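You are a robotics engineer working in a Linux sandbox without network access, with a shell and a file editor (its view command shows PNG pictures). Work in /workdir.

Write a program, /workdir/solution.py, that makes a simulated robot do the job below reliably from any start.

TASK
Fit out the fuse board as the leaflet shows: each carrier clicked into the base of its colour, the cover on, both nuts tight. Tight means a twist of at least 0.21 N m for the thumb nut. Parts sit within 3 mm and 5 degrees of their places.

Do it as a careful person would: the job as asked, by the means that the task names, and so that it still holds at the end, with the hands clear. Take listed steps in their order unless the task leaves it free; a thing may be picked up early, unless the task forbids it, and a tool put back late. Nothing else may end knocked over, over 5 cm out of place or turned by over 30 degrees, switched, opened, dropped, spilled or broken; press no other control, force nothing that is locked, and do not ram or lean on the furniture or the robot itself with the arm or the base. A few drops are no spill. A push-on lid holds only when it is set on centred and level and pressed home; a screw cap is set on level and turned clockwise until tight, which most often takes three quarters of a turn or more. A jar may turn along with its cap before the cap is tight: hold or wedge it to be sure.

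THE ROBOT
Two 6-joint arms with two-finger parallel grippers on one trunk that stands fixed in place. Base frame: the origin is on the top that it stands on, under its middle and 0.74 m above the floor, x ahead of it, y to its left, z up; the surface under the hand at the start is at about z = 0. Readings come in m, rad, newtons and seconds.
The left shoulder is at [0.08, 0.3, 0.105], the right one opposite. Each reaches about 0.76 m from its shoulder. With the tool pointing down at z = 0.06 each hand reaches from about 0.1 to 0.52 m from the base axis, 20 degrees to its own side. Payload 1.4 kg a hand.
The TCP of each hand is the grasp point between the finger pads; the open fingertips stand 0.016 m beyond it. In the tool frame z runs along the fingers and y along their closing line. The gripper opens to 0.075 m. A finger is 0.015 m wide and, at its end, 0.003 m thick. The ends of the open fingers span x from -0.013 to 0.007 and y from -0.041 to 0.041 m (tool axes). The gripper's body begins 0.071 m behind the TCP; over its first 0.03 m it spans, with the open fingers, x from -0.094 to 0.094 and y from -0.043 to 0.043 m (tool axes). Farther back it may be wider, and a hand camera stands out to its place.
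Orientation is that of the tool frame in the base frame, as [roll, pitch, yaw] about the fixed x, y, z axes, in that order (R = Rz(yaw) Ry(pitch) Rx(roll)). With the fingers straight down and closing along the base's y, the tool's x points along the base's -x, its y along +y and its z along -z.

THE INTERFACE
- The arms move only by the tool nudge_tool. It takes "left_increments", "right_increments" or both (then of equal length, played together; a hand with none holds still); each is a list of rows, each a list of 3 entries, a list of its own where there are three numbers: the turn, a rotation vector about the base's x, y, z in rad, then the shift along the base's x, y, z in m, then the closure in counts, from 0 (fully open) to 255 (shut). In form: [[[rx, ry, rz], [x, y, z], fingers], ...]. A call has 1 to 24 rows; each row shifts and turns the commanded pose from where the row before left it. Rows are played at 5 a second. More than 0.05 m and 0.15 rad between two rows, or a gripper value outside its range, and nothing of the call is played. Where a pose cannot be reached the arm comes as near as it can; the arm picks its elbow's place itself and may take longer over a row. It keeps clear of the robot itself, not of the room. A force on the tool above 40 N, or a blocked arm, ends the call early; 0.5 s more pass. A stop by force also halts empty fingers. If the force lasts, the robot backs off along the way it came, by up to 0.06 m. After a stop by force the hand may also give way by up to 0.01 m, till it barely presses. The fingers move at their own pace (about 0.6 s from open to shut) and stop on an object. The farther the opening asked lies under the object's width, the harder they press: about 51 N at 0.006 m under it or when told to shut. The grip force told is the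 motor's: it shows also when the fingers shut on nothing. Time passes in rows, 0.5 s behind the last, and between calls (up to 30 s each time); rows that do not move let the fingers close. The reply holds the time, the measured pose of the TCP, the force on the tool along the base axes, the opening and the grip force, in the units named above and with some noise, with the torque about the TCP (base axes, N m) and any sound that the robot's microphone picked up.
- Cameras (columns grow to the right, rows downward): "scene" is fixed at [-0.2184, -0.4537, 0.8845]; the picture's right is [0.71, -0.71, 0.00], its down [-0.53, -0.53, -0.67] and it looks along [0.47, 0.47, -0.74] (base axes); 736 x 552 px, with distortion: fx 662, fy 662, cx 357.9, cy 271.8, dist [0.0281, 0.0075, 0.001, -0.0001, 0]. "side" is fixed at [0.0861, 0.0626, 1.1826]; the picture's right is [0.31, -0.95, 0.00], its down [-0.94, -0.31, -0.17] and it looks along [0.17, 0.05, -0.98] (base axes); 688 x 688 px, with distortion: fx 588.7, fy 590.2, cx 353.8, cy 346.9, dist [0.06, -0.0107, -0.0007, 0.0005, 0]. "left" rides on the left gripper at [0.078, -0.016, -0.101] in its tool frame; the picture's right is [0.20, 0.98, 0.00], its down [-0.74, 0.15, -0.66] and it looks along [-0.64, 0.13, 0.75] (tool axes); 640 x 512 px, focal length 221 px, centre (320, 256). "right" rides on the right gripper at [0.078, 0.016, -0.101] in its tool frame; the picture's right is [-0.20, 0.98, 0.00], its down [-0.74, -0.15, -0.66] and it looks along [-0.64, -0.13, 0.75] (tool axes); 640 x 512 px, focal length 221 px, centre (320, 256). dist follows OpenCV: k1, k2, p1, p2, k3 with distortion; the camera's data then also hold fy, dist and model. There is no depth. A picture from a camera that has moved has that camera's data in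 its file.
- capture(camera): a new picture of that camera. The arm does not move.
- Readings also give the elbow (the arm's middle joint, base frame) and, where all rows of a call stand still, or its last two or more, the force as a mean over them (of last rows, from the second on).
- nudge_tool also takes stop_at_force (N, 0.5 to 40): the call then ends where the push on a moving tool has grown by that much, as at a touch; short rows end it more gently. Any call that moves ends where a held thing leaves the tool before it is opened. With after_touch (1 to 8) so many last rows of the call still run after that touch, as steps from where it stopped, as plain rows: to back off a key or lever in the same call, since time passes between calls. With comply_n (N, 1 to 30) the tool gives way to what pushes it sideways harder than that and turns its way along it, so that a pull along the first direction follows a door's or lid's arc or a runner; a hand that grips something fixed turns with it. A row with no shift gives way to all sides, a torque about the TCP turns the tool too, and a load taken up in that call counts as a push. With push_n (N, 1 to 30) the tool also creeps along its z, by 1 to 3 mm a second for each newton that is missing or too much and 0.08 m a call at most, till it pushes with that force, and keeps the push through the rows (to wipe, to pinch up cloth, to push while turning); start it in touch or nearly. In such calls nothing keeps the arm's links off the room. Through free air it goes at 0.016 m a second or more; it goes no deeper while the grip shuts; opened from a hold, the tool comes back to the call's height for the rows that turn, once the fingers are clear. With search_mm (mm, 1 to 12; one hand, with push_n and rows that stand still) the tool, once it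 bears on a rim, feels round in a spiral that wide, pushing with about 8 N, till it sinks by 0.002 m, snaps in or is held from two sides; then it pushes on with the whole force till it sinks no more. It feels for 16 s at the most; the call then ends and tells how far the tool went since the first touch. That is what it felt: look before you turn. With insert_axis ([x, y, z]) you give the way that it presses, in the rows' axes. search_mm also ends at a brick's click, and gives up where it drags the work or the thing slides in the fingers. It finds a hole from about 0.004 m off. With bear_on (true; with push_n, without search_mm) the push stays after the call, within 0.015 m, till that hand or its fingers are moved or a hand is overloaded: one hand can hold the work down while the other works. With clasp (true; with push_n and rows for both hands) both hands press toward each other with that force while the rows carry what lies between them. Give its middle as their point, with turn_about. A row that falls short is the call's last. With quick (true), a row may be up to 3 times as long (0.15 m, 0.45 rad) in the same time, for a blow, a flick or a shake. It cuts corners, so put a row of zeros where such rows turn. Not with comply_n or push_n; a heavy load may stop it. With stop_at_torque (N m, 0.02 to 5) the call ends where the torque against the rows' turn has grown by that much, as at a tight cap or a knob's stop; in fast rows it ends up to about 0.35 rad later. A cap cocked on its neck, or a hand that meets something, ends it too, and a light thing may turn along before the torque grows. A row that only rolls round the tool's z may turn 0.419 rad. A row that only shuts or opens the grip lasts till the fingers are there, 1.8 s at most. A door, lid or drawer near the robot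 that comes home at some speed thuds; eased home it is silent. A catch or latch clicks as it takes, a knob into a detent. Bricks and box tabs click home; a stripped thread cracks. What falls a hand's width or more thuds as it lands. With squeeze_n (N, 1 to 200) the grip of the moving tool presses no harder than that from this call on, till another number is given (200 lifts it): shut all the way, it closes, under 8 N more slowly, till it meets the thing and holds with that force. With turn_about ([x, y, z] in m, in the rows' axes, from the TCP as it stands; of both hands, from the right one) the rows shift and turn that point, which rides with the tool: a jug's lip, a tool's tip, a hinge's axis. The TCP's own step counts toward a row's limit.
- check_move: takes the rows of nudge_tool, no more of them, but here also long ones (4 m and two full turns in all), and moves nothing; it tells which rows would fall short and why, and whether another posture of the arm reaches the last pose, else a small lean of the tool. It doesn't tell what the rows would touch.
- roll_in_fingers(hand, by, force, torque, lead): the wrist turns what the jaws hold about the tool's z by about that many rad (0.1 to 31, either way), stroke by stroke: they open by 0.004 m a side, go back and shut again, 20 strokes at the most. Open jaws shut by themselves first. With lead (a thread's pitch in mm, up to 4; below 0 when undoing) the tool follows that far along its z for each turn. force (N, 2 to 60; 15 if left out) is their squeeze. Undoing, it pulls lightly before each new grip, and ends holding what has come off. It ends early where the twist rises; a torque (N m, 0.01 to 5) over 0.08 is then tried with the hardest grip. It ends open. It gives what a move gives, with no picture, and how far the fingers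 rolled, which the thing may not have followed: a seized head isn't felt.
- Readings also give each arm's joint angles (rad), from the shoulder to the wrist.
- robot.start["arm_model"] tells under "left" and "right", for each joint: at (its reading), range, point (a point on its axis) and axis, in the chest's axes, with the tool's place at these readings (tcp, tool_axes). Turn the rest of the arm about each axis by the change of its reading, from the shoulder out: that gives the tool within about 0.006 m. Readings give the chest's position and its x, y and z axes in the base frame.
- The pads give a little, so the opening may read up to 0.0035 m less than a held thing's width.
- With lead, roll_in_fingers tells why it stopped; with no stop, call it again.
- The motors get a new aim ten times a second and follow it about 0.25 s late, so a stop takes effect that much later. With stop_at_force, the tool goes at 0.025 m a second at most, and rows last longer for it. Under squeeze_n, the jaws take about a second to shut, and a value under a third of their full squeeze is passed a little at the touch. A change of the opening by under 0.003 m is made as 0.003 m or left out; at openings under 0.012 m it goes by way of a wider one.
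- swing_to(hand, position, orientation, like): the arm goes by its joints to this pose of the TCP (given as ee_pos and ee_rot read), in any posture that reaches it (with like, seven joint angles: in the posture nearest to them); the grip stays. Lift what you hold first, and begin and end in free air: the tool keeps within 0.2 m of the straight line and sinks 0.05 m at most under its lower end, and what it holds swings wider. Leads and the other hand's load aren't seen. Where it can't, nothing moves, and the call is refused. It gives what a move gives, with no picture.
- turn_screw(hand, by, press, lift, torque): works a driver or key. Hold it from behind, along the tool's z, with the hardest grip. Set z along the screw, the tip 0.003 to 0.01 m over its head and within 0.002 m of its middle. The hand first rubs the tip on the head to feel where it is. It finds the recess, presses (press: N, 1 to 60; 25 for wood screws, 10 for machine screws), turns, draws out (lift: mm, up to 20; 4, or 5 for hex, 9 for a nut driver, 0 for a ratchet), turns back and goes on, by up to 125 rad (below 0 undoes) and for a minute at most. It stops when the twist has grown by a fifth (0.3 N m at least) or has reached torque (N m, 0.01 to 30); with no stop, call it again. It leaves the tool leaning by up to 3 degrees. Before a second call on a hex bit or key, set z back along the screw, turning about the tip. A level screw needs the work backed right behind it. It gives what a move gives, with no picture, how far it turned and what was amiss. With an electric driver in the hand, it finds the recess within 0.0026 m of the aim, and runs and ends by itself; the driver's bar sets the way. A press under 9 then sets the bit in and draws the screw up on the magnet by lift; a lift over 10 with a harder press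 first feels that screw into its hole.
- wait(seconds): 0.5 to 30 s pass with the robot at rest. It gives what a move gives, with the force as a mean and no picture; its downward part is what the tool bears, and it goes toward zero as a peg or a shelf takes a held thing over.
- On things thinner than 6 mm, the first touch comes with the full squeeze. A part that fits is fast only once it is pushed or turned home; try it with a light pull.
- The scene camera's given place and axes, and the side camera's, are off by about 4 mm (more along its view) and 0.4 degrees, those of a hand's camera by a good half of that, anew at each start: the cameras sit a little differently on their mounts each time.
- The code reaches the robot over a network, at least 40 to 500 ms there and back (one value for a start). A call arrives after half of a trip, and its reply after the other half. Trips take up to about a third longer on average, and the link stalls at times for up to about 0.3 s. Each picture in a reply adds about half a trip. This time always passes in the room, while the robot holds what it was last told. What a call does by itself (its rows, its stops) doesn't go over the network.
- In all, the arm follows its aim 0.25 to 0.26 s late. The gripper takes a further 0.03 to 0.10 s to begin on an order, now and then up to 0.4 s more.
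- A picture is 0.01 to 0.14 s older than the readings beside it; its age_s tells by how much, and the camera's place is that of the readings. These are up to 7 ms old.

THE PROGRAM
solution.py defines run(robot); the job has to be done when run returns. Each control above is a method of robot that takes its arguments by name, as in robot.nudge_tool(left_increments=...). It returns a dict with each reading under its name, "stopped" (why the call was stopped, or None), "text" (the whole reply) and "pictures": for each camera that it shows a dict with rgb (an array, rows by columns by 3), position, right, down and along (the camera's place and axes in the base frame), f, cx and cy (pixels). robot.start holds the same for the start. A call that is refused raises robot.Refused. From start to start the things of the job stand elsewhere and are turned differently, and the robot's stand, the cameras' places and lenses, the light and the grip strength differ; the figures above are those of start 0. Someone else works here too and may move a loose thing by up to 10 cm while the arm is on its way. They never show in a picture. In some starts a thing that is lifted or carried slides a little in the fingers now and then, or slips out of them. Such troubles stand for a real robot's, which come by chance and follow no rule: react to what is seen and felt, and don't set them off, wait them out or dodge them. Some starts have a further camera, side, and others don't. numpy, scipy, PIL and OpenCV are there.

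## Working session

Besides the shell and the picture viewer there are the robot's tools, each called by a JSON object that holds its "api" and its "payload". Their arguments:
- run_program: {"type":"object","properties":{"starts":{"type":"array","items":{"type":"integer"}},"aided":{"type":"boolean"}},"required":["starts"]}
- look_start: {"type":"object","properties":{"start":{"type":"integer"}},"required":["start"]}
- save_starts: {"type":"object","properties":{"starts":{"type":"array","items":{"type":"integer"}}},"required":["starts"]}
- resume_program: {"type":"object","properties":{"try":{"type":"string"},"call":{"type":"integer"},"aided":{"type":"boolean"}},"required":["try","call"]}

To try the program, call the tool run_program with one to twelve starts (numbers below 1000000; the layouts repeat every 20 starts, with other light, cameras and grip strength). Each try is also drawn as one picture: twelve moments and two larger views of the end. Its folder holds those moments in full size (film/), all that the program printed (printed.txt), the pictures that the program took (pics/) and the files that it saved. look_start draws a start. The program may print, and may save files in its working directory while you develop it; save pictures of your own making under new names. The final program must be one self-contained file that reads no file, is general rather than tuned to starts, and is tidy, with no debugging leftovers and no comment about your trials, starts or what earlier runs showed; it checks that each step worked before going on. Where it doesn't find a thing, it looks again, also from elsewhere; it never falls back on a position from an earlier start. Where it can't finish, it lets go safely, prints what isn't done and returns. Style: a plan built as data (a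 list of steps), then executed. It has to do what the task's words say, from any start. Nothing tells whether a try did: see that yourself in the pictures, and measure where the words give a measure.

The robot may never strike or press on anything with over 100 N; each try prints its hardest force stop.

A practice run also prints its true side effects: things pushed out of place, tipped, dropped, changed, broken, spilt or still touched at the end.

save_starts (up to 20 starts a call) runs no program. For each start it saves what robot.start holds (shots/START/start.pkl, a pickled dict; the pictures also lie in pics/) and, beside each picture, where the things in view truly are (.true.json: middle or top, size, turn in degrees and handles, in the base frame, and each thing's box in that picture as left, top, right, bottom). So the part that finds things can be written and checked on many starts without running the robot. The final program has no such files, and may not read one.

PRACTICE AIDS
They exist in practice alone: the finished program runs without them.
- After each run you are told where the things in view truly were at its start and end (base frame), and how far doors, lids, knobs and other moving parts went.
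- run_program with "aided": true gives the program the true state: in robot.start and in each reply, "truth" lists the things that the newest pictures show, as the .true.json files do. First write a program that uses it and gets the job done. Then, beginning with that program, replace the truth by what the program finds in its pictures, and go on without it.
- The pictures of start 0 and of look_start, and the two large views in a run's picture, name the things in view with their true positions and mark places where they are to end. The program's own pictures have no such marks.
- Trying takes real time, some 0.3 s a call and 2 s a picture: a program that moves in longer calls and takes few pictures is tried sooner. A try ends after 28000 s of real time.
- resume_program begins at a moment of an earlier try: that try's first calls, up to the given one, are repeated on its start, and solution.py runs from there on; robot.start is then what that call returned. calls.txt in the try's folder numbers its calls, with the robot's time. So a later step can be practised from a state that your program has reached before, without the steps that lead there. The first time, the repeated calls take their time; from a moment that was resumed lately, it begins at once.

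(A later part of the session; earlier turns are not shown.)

View /workdir/dev/c.png

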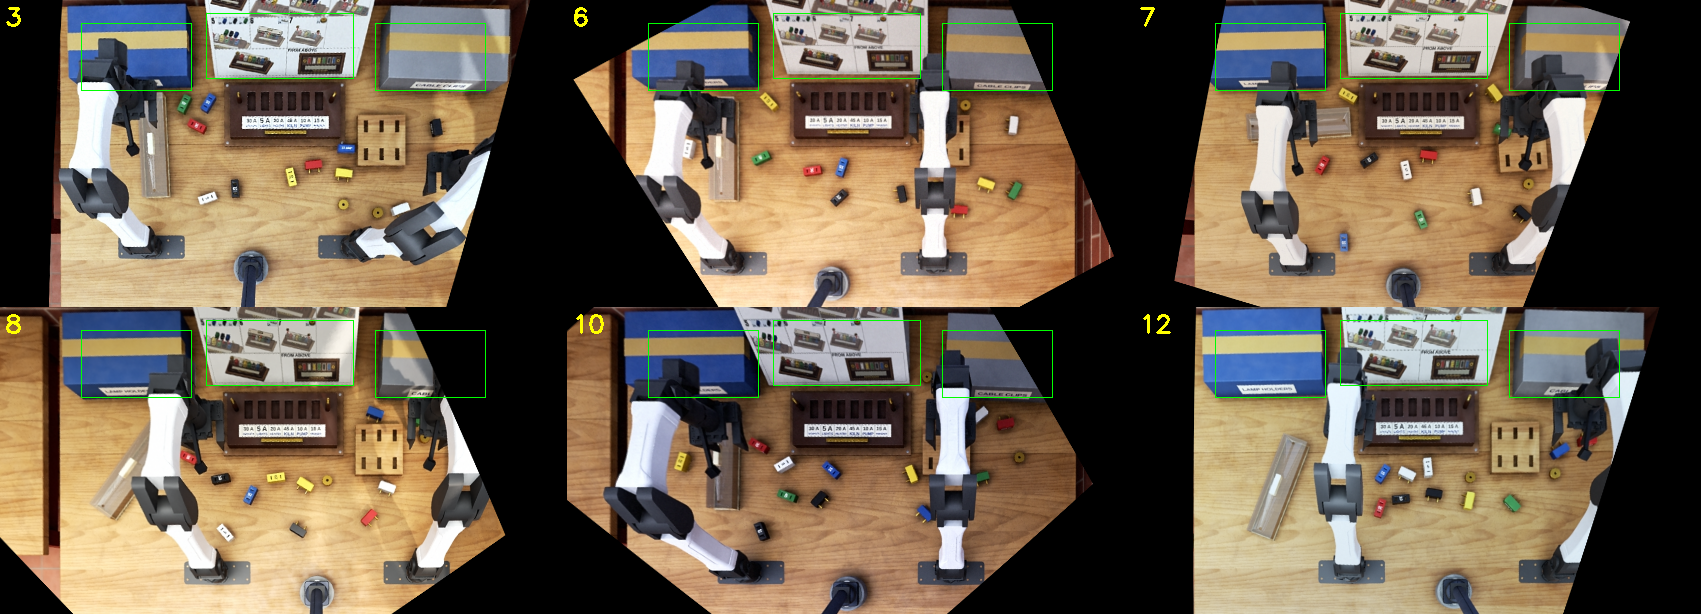

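```bash
cd /workdir; ls; wc -l dev/src/*.py; cat dev/src/a_geometry.py dev/src/b_robot.py
```

```text
dev
pics
runs
shots
solution.py
start0
  156 dev/src/a_geometry.py
  109 dev/src/b_robot.py
  115 dev/src/c_shapes.py
  208 dev/src/d_vision.py
   76 dev/src/e_calibration.py
  118 dev/src/f_arm.py
  782 total
"""Fit out the fuse board: six bases, six carriers, the cover and two thumb nuts.

Poses are 4 x 4 matrices in the robot's base frame, in metres and radians.
"""
import functools
import itertools
from dataclasses import dataclass, field, replace

import cv2
import numpy as np
from scipy.spatial.transform import Rotation

MM = 1e-3
DEG = np.pi / 180
norm = np.linalg.norm


# ---------------------------------------------------------------------------- poses

def shift(x=0.0, y=0.0, z=0.0):
    pose = np.eye(4)
    pose[:3, 3] = x, y, z
    return pose


def turn(axis, angle):
    i, j = {'x': (1, 2), 'y': (2, 0), 'z': (0, 1)}[axis]
    pose = np.eye(4)
    pose[i, i] = pose[j, j] = np.cos(angle)
    pose[j, i], pose[i, j] = np.sin(angle), -np.sin(angle)
    return pose


def twist(v):
    """The pose (or poses) for a shift v[:3] and a rotation vector v[3:]."""
    v = np.asarray(v, float)
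    pose = np.zeros(v.shape[:-1] + (4, 4))
    pose[..., :3, :3] = Rotation.from_rotvec(v[..., 3:]).as_matrix()
    pose[..., :3, 3] = v[..., :3]
    pose[..., 3, 3] = 1
    return pose


def untwist(pose):
    return np.r_[pose[:3, 3], Rotation.from_matrix(pose[:3, :3]).as_rotvec()]


def inv(pose):
    return np.linalg.inv(pose)


def put(pose, points):
    """Points of a thing's own frame, in the frame that its pose (or poses) is given in."""
    points = np.asarray(points, float)
    moved = points @ np.swapaxes(pose[..., :3, :3], -1, -2)
    return moved + (pose[..., None, :3, 3] if points.ndim > 1 else pose[..., :3, 3])


def between(a, b, share):
    """The pose that share of the way from a to b, on a straight line."""
    return a @ twist(share * untwist(inv(a) @ b))


def gap(a, b):
    """How far two poses lie apart: the distance and the angle."""
    v = untwist(inv(a) @ b)
    return norm(v[:3]), norm(v[3:])


def ramp(value, off, on):
    """0 at off, 1 at on, and level beyond them."""
    return np.clip((value - off) / (on - off), 0, 1)


def heading(pose):
    return np.arctan2(pose[1, 0], pose[0, 0])


def spread(xyz_mm, turns_deg):
    """How unsure a pose is along and about its own axes, as columns of one standard deviation."""
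    sd = np.r_[np.broadcast_to(xyz_mm, 3) * MM, np.broadcast_to(turns_deg, 3) * DEG]
    return np.diag(sd)


def respread(columns, pose):
    """The same doubt, told for a frame that stands at this pose in the first one."""
    turns = columns[3:].T
    shifts = columns[:3].T + np.cross(turns, pose[:3, 3])
    return np.vstack([(shifts @ pose[:3, :3]).T, (turns @ pose[:3, :3]).T])


DOWN = turn('y', np.pi)


def tool_down(yaw=0.0, pitch=0.0):
    """Fingers down; with a pitch above zero they point outward and the camera sinks."""
    return turn('z', yaw) @ turn('y', -pitch) @ DOWN


# ---------------------------------------------------------------------------- solids
# A solid is six planes (outward normal, offset); a set of solids is an array of them.

NO_SOLIDS = np.zeros((0, 6, 4))


def box(xs, ys, zs):
    planes = np.zeros((1, 6, 4))
    for axis, (low, high) in enumerate((xs, ys, zs)):
        planes[0, 2 * axis, [axis, 3]] = -1, low
        planes[0, 2 * axis + 1, [axis, 3]] = 1, -high
    return planes


def centred(*sizes):
    return [(-size / 2, size / 2) for size in sizes]


def join(*solids):
    return np.concatenate([NO_SOLIDS, *solids])


def moved(pose, solids):
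    return solids @ inv(pose)


def grown(solids, by):
    return solids - np.array([0, 0, 0, by])


def distances(points, solids):
    """The distance of each point from the nearest solid, a little short near corners."""
    if not len(solids):
        return np.full(points.shape[:-1], np.inf)
    planes = np.swapaxes(solids, 0, 1).reshape(-1, 4)
    beyond = points @ planes[:, :3].T + planes[:, 3]
    return beyond.reshape(points.shape[:-1] + (6, -1)).max(-2).min(-1)


def hidden(eye, points, solids):
    """Which of the points a solid hides from the eye."""
    outside = solids[..., :3] @ eye + solids[..., 3]
    rate = np.einsum('spk,nk->nsp', solids[..., :3], points - eye) + 1e-12
    crossing = -outside / rate
    enters = np.where(rate < 0, crossing, 0).max(2, initial=0)
    leaves = np.where(rate > 0, crossing, 1).min(2, initial=1)
    return (enters < leaves).any(1)


def skin(xs, ys, zs, step):
    """Points on the faces of a box, at most a step apart."""
    ticks = [np.linspace(low, high, int(np.ceil((high - low) / step)) + 1) for low, high in (xs, ys, zs)]
    grid = np.stack(np.meshgrid(*ticks, indexing='ij'), -1)
    outer = np.ones(grid.shape[:3], bool)
    outer[1:-1, 1:-1, 1:-1] = False
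    return grid[outer]


# ---------------------------------------------------------------------------- the robot's build

SIDES = {'left': 1, 'right': -1}
SHOULDER = np.array([0.06, 0.3, 0.105])
LINKS = [((0, 0, 0), 'z'), ((0.02, 0, 0), 'y'), ((0, 0, 0.264), 'y'), ((-0.06, 0, 0.245), 'y'),
         ((0, 0, 0.074), 'x'), ((0, 0, 0), 'z')]
WRIST_TO_TCP = np.array([0.044, 0, 0.1663])
LOWEST = np.array([-2.58, -1.535, 0.30, -1.535, -1.535, -2.059])
HIGHEST = np.array([2.58, 2.059, 3.054, 1.535, 1.535, 2.059])
MASSES = [(1, 1.4, (0, 0, 0.132)), (2, 0.95, (-0.055, 0, 0.12)), (3, 0.45, (-0.03, 0, 0.055)),
          (4, 0.35, (0, 0, 0)), (5, 0.8, (0.005, 0, 0.075))]
FULL_OPENING = 0.0752

# Cuts through a finger, from its tip back: z, the x of its back edge, its thickness.
FINGER_CUTS = [(0.016, -0.007, 0.003), (0.0, -0.016, 0.005), (-0.025, -0.040, 0.014),
               (-0.050, -0.075, 0.024), (-0.071, -0.094, 0.026)]
FINGER_FRONT = 0.007
PALM = (-0.094, 0.012), (-0.043, 0.043), (-0.10, -0.071)


def link_poses(side, q):
    """The six links and, last, the tool."""
    pose, poses = shift(*SHOULDER * (1, side, 1)), []
    for (step, axis), angle in zip(LINKS, q):
        pose = pose @ shift(*step) @ turn(axis, angle)
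        poses.append(pose)
    return poses + [pose @ shift(*WRIST_TO_TCP)]


def tool_pose(side, q):
    return link_poses(side, q)[-1]


def joints_for(side, pose):
    """The joint angles for a tool pose (or poses); NaN where it is too far."""
    wrist = pose[..., :3, 3] - pose[..., :3, :3] @ WRIST_TO_TCP - SHOULDER * (1, side, 1)
    swing = np.arctan2(wrist[..., 1], wrist[..., 0])
    cos, sin = np.cos(swing)[..., None], np.sin(swing)[..., None]
    out = cos * pose[..., 0, :3] + sin * pose[..., 1, :3]
    across = cos * pose[..., 1, :3] - sin * pose[..., 0, :3]
    dip = np.arctan2(out[..., 2], pose[..., 2, 2]) % (2 * np.pi)
    hub = LINKS[4][0][2]
    ahead = np.hypot(wrist[..., 0], wrist[..., 1]) - LINKS[1][0][0] - hub * np.sin(dip)
    up = wrist[..., 2] - hub * np.cos(dip)
    upper, fore = norm(LINKS[2][0]), norm(LINKS[3][0])
    with np.errstate(invalid='ignore'):
        bend = np.arccos((ahead ** 2 + up ** 2 - upper ** 2 - fore ** 2) / (2 * upper * fore))
    lift = np.arctan2(ahead, up) - np.arctan2(fore * np.sin(bend), upper + fore * np.cos(bend))
    elbow = bend + np.arctan2(-LINKS[3][0][0], LINKS[3][0][2])
    return np.stack([swing, lift, elbow, dip - lift - elbow, np.arcsin(np.clip(-across[..., 2], -1, 1)),
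                     np.arctan2(across[..., 0], across[..., 1])], -1)


def slack(q):
    """How far the joints are from their nearest limit; below zero for a pose out of reach."""
    return np.nan_to_num(np.minimum(q - LOWEST, HIGHEST - q).min(-1), nan=-9)


def weight_torques(side, q):
    links, torques = link_poses(side, q), np.zeros(6)
    for link, mass, centre in MASSES:
        centre = put(links[link], centre)
        for joint in range(link + 1):
            axis = links[joint][:3, 'xyz'.index(LINKS[joint][1])]
            x, y, _ = centre - links[joint][:3, 3]
            torques[joint] += 9.81 * mass * (axis[1] * x - axis[0] * y)
    return torques


def hand_solids(opening):
    """The fingers and the palm, in the tool frame."""
    solids = [box(*PALM)]
    for (z0, back0, thick0), (z1, back1, thick1) in zip(FINGER_CUTS, FINGER_CUTS[1:]):
        planes = box((0, FINGER_FRONT), (opening / 2, 0), (z1, z0))
        back, outer = (back1 - back0) / (z1 - z0), (thick1 - thick0) / (z1 - z0)
        planes[0, 0] = -1, 0, back, back0 - back * z0
        planes[0, 3] = 0, 1, -outer, outer * z0 - thick0 - opening / 2
        planes /= norm(planes[..., :3], axis=-1, keepdims=True)
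        solids += [planes, planes * (1, -1, 1, 1)]
    return join(*solids)


@functools.cache
def hand_balls(side, opening_mm):
    """The hand as balls (x, y, z, radius) in the tool frame: fingers, palm, camera and wrist."""
    cuts, points = np.array(FINGER_CUTS)[::-1], []
    for z in (0.016, 0.011, 0.005, -0.002, -0.01, -0.02, -0.03, -0.042, -0.055, -0.07):
        back, thick = (np.interp(z, cuts[:, 0], cuts[:, k]) for k in (1, 2))
        for x in np.linspace(back, FINGER_FRONT, 2 + int((FINGER_FRONT - back) / 0.012)):
            points += [(x, sign * (opening_mm * MM / 2 + y), z, 0) for sign in (-1, 1) for y in (0, thick)]
    points += [(*point, 0) for point in skin(*PALM, 0.03)]
    points += [(x, -0.016 * side, -0.128 + 0.2 * x, 0.011) for x in (0.0, 0.02, 0.04, 0.06)]
    points += [(0.081, -0.016 * side, -0.106, 0.021)]
    points += [(-WRIST_TO_TCP[0], 0, z, 0.04) for z in (-0.115, -0.145, -0.175)]
    return np.array(points)


def arm_balls(side, q):
    """The arm from the shoulder to the wrist as balls in the base frame."""
    links = link_poses(side, q)
    balls = [(*put(links[1], (0, 0, z)), 0.045) for z in np.linspace(0, 0.264, 6)]
    balls += [(*put(links[2], (-0.06, 0, z)), 0.042) for z in np.linspace(0, 0.245, 6)]
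    return np.array(balls + [(*put(links[3], (-0.03, 0, 0.06)), 0.055)])


def put_balls(pose, balls):
    return np.c_[put(pose, balls[:, :3]), balls[:, 3]]
```

```bash
cd /workdir; cat dev/src/c_shapes.py dev/src/d_vision.py
```

```text
# ---------------------------------------------------------------------------- shapes of the things

@dataclass
class Shape:
    """What a thing looks like.

    An edge is its two ends and the normals of the two faces that meet there. A spot is a point
    and a weight: above zero where the thing has its colour, below zero where it has not.
    """
    edges: np.ndarray
    solids: np.ndarray = field(default_factory=lambda: NO_SOLIDS)
    colour: str = None
    spots: np.ndarray = None

    def __add__(self, other):
        return replace(self, edges=np.concatenate([self.edges, other.edges]), solids=join(self.solids, other.solids))

    def painted(self, colour, inside, outside=np.zeros((0, 3))):
        spots = np.r_[np.c_[inside, np.ones(len(inside))], np.c_[outside, -np.ones(len(outside))]]
        return replace(self, colour=colour, spots=spots)

    def at(self, pose):
        edges = self.edges @ pose[:3, :3].T
        edges[:, :2] += pose[:3, 3]
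        return Shape(edges, moved(pose, self.solids))


def corners(xs, ys):
    return np.array([(xs[1], ys[0]), (xs[1], ys[1]), (xs[0], ys[1]), (xs[0], ys[0])])


def circle(radius, sides=16):
    angles = np.arange(sides) * 2 * np.pi / sides
    return radius * np.c_[np.cos(angles), np.sin(angles)]


def marking(outline, z):
    """An outline drawn on a face that looks up."""
    up = (0, 0, 1)
    return Shape(np.array([((*a, z), (*b, z), up, up) for a, b in zip(outline, np.roll(outline, -1, 0))]))


def prism(outline, zs):
    """An upright prism over an anticlockwise outline."""
    ends = np.roll(outline, -1, 0)
    walls = [np.array([b[1] - a[1], a[0] - b[0], 0]) / norm(b - a) for a, b in zip(outline, ends)]
    edges = []
    for k, (a, b) in enumerate(zip(outline, ends)):
        edges += [((*a, zs[0]), (*b, zs[0]), walls[k], (0, 0, -1)),
                  ((*a, zs[1]), (*b, zs[1]), walls[k], (0, 0, 1)),
                  ((*a, zs[0]), (*a, zs[1]), walls[k], walls[k - 1])]
    bounds = np.array([outline.min(0), outline.max(0)]).T * (0.75 if len(outline) > 8 else 1)
    return Shape(np.array(edges), box(*bounds, zs))


def block(xs, ys, zs):
    return prism(corners(xs, ys), zs)


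# Bases and carriers: x runs along them, z points up once they are fitted, the origin is in the body's middle.
BASE_SIZE = np.array([0.0516, 0.0217, 0.0239])
CARRIER_SIZE = np.array([0.048, 0.022, 0.0237])
BLADE_SIZE = np.array([0.0025, 0.0098, 0.013])
BLADE_XS = (-0.014, 0.014)


def base_shape(colour):
    shape = block(*centred(*BASE_SIZE))
    for x in BLADE_XS:
        shape += marking(corners(*centred(0.003, 0.010)) + (x, 0), BASE_SIZE[2] / 2)
    return shape.painted(colour, skin(*centred(*BASE_SIZE - 0.001), 0.008))


def carrier_shape(colour):
    (length, y, z), bevel = CARRIER_SIZE / 2, 0.003
    profile = np.array([(y, -z), (y, z - bevel), (y - bevel, z), (bevel - y, z), (-y, z - bevel), (-y, -z)])
    shape = prism(profile, (-length, length)).at(turn('z', 90 * DEG) @ turn('x', 90 * DEG))
    shape.solids = box(*centred(*CARRIER_SIZE - (0, 0.002, 0.002)))
    for x in BLADE_XS:
        shape += block(*centred(*BLADE_SIZE[:2]), (-z - BLADE_SIZE[2], -z)).at(shift(x))
    return shape.painted(colour, skin(*centred(*CARRIER_SIZE - 0.0015), 0.008))


# The board: its origin is on the table, under the middle of the row of pockets.
COLOURS = ('red', 'white', 'yellow', 'green', 'black', 'blue')
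POCKET_PITCH = 0.039
POCKET_SIZE = (0.0523, 0.0231)
POCKET_DEPTH = 0.010
PANEL_TOP = 0.041
PANEL = (-0.1022, 0.048), (-0.1597, 0.1597), (0.0115, PANEL_TOP)
PLATE = (-0.1221, 0.0667), (-0.1795, 0.1795), (0, 0.0115)
LEGEND = (-0.0796, -0.0431), (-0.1251, 0.1251)
BAR = (-0.095, -0.0835), (-0.0595, 0.0595), (PANEL_TOP, 0.0483)
STUDS = shift(0.0007, 0.132), shift(0.0007, -0.132)
POST_TOP = 0.085
STUD_TOP = 0.106


def pocket_y(colour):
    return (2.5 - COLOURS.index(colour)) * POCKET_PITCH


def board_shape():
    shape = marking(corners(*LEGEND), PANEL_TOP + 0.001) + block(*PANEL) + block(*PLATE)
    shape.solids = join(shape.solids, box(*BAR))
    for colour in COLOURS:
        shape += marking(corners(*centred(*POCKET_SIZE)) + (0, pocket_y(colour)), PANEL_TOP)
    for stud in STUDS:
        shape += (prism(circle(0.007), (PANEL_TOP, POST_TOP)) + prism(circle(0.0028), (POST_TOP, STUD_TOP))).at(stud)
    level = PANEL_TOP, PANEL_TOP
    around = skin(np.add(LEGEND[0], (-0.016, 0.008)), np.add(LEGEND[1], (-0.02, 0.02)), level, 0.008)
    beside = distances(around, box(*LEGEND, (0, 1))) > 0.003
    return shape.painted('white', skin(*np.add(LEGEND, (0.003, -0.003)), level, 0.008), around[beside])


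# ---------------------------------------------------------------------------- pictures

def camera_pose(picture):
    pose = shift(*picture['position'])
    u, _, vt = np.linalg.svd(np.array([picture['right'], picture['down'], picture['along']]).T)
    pose[:3, :3] = u @ vt
    return pose


def sample(image, pixels):
    """The image's values at these pixels (an array of any shape), zero outside it."""
    flat = pixels.reshape(-1, 2).astype(np.float32)
    padded = np.resize(flat, (len(flat) // 1024 + 1, 1024, 2))
    values = cv2.remap(image, padded, None, cv2.INTER_LINEAR)
    return values.reshape((-1,) + image.shape[2:])[:len(flat)].reshape(pixels.shape[:-1] + image.shape[2:])


class View:
    """A picture, the pose of its camera, and what stands in the camera's way (in the camera's frame)."""

    def __init__(self, picture, pose, own_solids=NO_SOLIDS):
        self.pose, self.own_solids = pose, own_solids
        self.focal = np.array([picture['f'], picture.get('fy', picture['f'])], float)
        self.centre = np.array([picture['cx'], picture['cy']]) - 0.5
        self.rgb = np.asarray(picture['rgb'], np.float32)
        if picture.get('dist') is not None:
            matrix = np.diag([*self.focal, 1.0])
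            matrix[:2, 2] = self.centre
            self.rgb = cv2.undistort(self.rgb, matrix, np.array(picture['dist'], float))

    def project(self, points):
        """Pixels for points of the camera's frame."""
        return points[..., :2] / np.maximum(points[..., 2:], 1e-4) * self.focal + self.centre

    def pixels(self, points):
        return self.project(put(inv(self.pose), points))

    def rays(self, pixels):
        plane = (pixels - self.centre) / self.focal
        return np.concatenate([plane, np.ones_like(plane[..., :1])], -1) @ self.pose[:3, :3].T

    def on_level(self, pixels, z):
        rays, eye = self.rays(pixels), self.pose[:3, 3]
        return eye + rays * (z - eye[2]) / np.minimum(rays[..., 2:], -1e-6)

    def shows(self, points, solids=NO_SOLIDS):
        """Which of these points lie in the picture with nothing in front of them."""
        local = put(inv(self.pose), points)
        pixels = self.project(local)
        shown = (local[:, 2] > 0.02) & (pixels > 4).all(1) & (pixels < np.array(self.rgb.shape[1::-1]) - 5).all(1)
        shown[shown] = ~hidden(np.zeros(3), local[shown], join(self.own_solids, moved(inv(self.pose), solids)))
        return shown

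    def edge_map(self):
        """How clearly an edge runs through each pixel, and which way: gx gx, gx gy, gy gy."""
        smooth = cv2.GaussianBlur(np.log(self.rgb + 25), (0, 0), 1.2)
        gx, gy = cv2.Sobel(smooth, -1, 1, 0) / 8, cv2.Sobel(smooth, -1, 0, 1) / 8
        tensor = np.stack([(gx * gx).sum(2), (gx * gy).sum(2), (gy * gy).sum(2)], -1)
        return tensor / (tensor[..., :1] + tensor[..., 2:] + 0.003)

    def colour_maps(self):
        """For each colour, how surely each pixel has it; the table's wood is the reference for the lighting."""
        rgb = cv2.GaussianBlur(self.rgb, (0, 0), 0.7) / 255
        hsv = cv2.cvtColor(rgb, cv2.COLOR_RGB2HSV)
        hue, saturation, value = (hsv[..., 0] + 60) % 360 - 60, hsv[..., 1], hsv[..., 2]
        wood = (abs(hue - 30) < 12) & (abs(saturation - 0.53) < 0.22) & (value > 0.3)
        wood_hue, wood_saturation, _ = np.median(np.r_[hsv[wood][::4], [(30, 0.53, 0)] * 500], axis=0)
        golden = hue - wood_hue + 35 * (saturation - wood_saturation)
        chroma = saturation * value
        coloured = ramp(chroma, 0.04, 0.08)
        return {
            'red': ramp(hue + 22 - 28 * saturation, 9, 4) * ramp(hue, -35, -25) * ramp(chroma, 0.13, 0.2),
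            'yellow': ramp(golden, 8, 13) * ramp(hue, 75, 66) * ramp(saturation, 0.2, 0.3) * coloured,
            'green': ramp(hue, 62, 75) * ramp(hue, 185, 170) * ramp(saturation, 0.15, 0.25) * ramp(chroma, 0.03, 0.06),
            'blue': ramp(hue, 190, 200) * ramp(hue, 265, 250) * ramp(saturation, 0.3, 0.42) * coloured,
            'white': ramp(saturation, wood_saturation * 0.62, wood_saturation * 0.42) * ramp(value, 0.3, 0.45),
            'black': ramp(value, 0.42, 0.32) * ramp(rgb[..., 0] - rgb[..., 2], 0.08, 0.04) * ramp(chroma, 0.13, 0.08),
        }

    def nearest_edges(self, pixels, normals, reach):
        """For each pixel, how far along its normal the best edge lies, and how strong that is."""
        steps = np.arange(-reach - 1.5, reach + 1.6, 0.5)
        line = pixels[:, None] + normals[:, None] * steps[:, None]
        sideways = (normals[:, ::-1] * (1, -1))[:, None]
        profile = sum(sample(self.rgb, line + k * sideways) for k in (-1, 0, 1)) / 3
        strength, sharpness = (norm(values[:, 4:] - values[:, :-4], axis=2) + norm(values[:, 3:-1] - values[:, 1:-3], axis=2)
                               for values in (profile, profile ** 2))
        strength /= profile.mean((1, 2))[:, None] + 50
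        steps, rows = steps[3:-3], np.arange(len(pixels))
        peaks = strength[:, 1:-1] * (strength[:, 1:-1] >= np.maximum(strength[:, :-2], strength[:, 2:]))
        best = ((np.minimum(peaks, 1) + 0.05 * peaks) * np.exp(-0.8 * (steps / reach) ** 2)).argmax(1)
        # Bright sides bleed into dark ones; in squared values, which go as the light, they do not.
        exact = (sharpness[:, 1:-1] * (abs(steps - steps[best, None]) < 0.6)).argmax(1)
        before, middle, after = (sharpness[rows, exact + k] for k in range(3))
        curve = np.minimum(before - 2 * middle + after, -1e-6)
        return steps[exact] + np.clip(0.25 * (before - after) / curve, -0.4, 0.4), peaks[rows, best]


@dataclass
class Trace:
    """Points along the edges of a shape that a view shows."""
    points: np.ndarray
    pixels: np.ndarray
    normals: np.ndarray
    edge: np.ndarray
    slopes: np.ndarray


def trace(view, shape, pose, solids, step=3.0):
    """Slopes tell how many pixels each point moves across its edge for a twist of the shape."""
    local = inv(view.pose) @ pose
    start, end, face, other = np.swapaxes(shape.edges, 0, 1)
    toward = inv(local)[:3, 3] - (start + end) / 2
    distance = norm(toward, axis=1)
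    facing, facing_too = ((toward * normal).sum(1) > 0.03 * distance for normal in (face, other))
    bend = (face * other).sum(1)
    visible = np.where((bend > 0.8) & (bend < 0.999), facing != facing_too, facing | facing_too)
    length = norm(np.cross(end - start, toward), axis=1) / distance ** 2 * view.focal[0]
    counts = np.where(visible, np.clip(length / step, length > 1.5, 100), 0).astype(int)
    edge = np.repeat(np.arange(len(counts)), counts)
    share = (np.arange(len(edge)) - np.repeat(counts.cumsum() - counts, counts) + 1) / (counts[edge] + 1)
    points = start[edge] + (end - start)[edge] * share[:, None]
    shown = view.shows(put(pose, points), join(solids, moved(pose, grown(shape.solids, -0.7 * MM))))
    points, edge = points[shown], edge[shown]
    seen = put(local, points)
    pixels = view.project(seen)
    along = view.project(put(local, points + (end - start)[edge] * 1e-3)) - pixels
    normals = along[:, ::-1] * (-1, 1) / (norm(along, axis=1, keepdims=True) + 1e-12)
    across = normals * view.focal / seen[:, 2:]
    push = np.c_[across, -(across * seen[:, :2]).sum(1) / seen[:, 2]] @ local[:3, :3]
    return Trace(points, pixels, normals, edge, np.c_[push, np.cross(points, push)])


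@dataclass
class Fit:
    """A pose found in a picture; weight and pull are the normal equations of its edges, for a twist of it."""
    pose: np.ndarray
    support: float = 0.0
    count: int = 0
    colour: float = 0.0
    weight: np.ndarray = None
    pull: np.ndarray = None


def shown_spots(view, shape, pose, solids):
    """The shape's spots that the view shows, weighted so that the right colour on all of them scores 1."""
    if shape.colour is None:
        return np.zeros((0, 3)), np.zeros(0)
    spots = shape.spots[view.shows(put(pose, shape.spots[:, :3]), join(solids, moved(pose, grown(shape.solids, -MM))))]
    return spots[:, :3], spots[:, 3] / np.where(spots[:, 3] > 0, (spots[:, 3] > 0).sum(), (spots[:, 3] < 0).sum())


def rough_fit(view, shape, pose, doubt, solids):
    """The twist, in standard deviations, that lays the shape best on the picture: a narrowing random search."""
    edges = trace(view, shape, pose, solids, step=5.0)
    spots, weights = shown_spots(view, shape, pose, solids)
    middle, scatter = np.zeros(doubt.shape[1]), np.eye(doubt.shape[1])
    if len(edges.points) < 8:
        return middle
    nx, ny = edges.normals.T
    match = np.c_[nx * nx - 0.35, 2 * nx * ny, ny * ny - 0.35] / len(nx)
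    random, best = np.random.default_rng(0), middle
    for _ in range(10):
        unsure = np.median(norm(edges.slopes @ doubt @ scatter, axis=1))
        if unsure < 0.7:
            break
        blur = np.clip(0.4 * unsure, 0.5, 5)
        tries = middle + 1.2 * random.normal(size=(int(np.clip(250 * unsure, 400, 1500)), len(middle))) @ scatter.T
        tries[0] = best
        poses = inv(view.pose) @ pose @ twist(tries @ doubt.T)
        on_edges = sample(cv2.GaussianBlur(view.edge_map, (0, 0), blur), view.project(put(poses, edges.points)))
        rating = 2 * np.einsum('tpk,pk->t', on_edges, match) - 0.002 * (tries ** 2).sum(1)
        if len(spots):
            colour = cv2.GaussianBlur(view.colour_maps[shape.colour], (0, 0), blur)
            rating += sample(colour, view.project(put(poses, spots))) @ weights
        leaders = tries[np.argsort(-rating)[:len(tries) // 25]]
        best, middle = leaders[0], leaders.mean(0)
        scatter = np.linalg.cholesky(0.85 * np.atleast_2d(np.cov(leaders.T)) + 0.1 * scatter @ scatter.T)
    return best


def fit(view, shape, pose, doubt, solids=NO_SOLIDS, search=True):
    """Lay a shape's edges on those of a picture, starting from a pose that is only this unsure."""
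    amount = rough_fit(view, shape, pose, doubt, solids) if search else np.zeros(doubt.shape[1])
    for reach in (3.5, 2.5, 2.0, 1.5):
        found = pose @ twist(doubt @ amount)
        edges = trace(view, shape, found, solids)
        if len(edges.points) < 8:
            return Fit(pose)
        offsets, strength = view.nearest_edges(edges.pixels, edges.normals, reach)
        trust = np.clip(strength / 0.3, 0, 1) ** 2 / 0.3 ** 2 / np.maximum(1, np.bincount(edges.edge)[edges.edge] / 5)
        slopes, step = edges.slopes @ doubt, np.zeros(len(amount))
        for _ in range(4):
            weights = trust / (1 + ((offsets - slopes @ step) / (0.35 * reach)) ** 2) ** 1.5
            step = np.linalg.solve((slopes.T * weights) @ slopes + np.eye(len(step)),
                                   (slopes.T * weights) @ offsets - amount)
        amount = amount + step
    left = offsets - slopes @ step
    support = np.mean(np.clip(strength / 0.25, 0, 1) * np.exp(-(left / 1.0) ** 2))
    weighted = edges.slopes.T * weights
    found = pose @ twist(doubt @ amount)
    spots, shares = shown_spots(view, shape, found, solids)
    colour = sample(view.colour_maps[shape.colour], view.pixels(put(found, spots))) @ shares if len(spots) else 0.0
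    return Fit(found, support, len(left), colour, weighted @ edges.slopes, weighted @ left)
```

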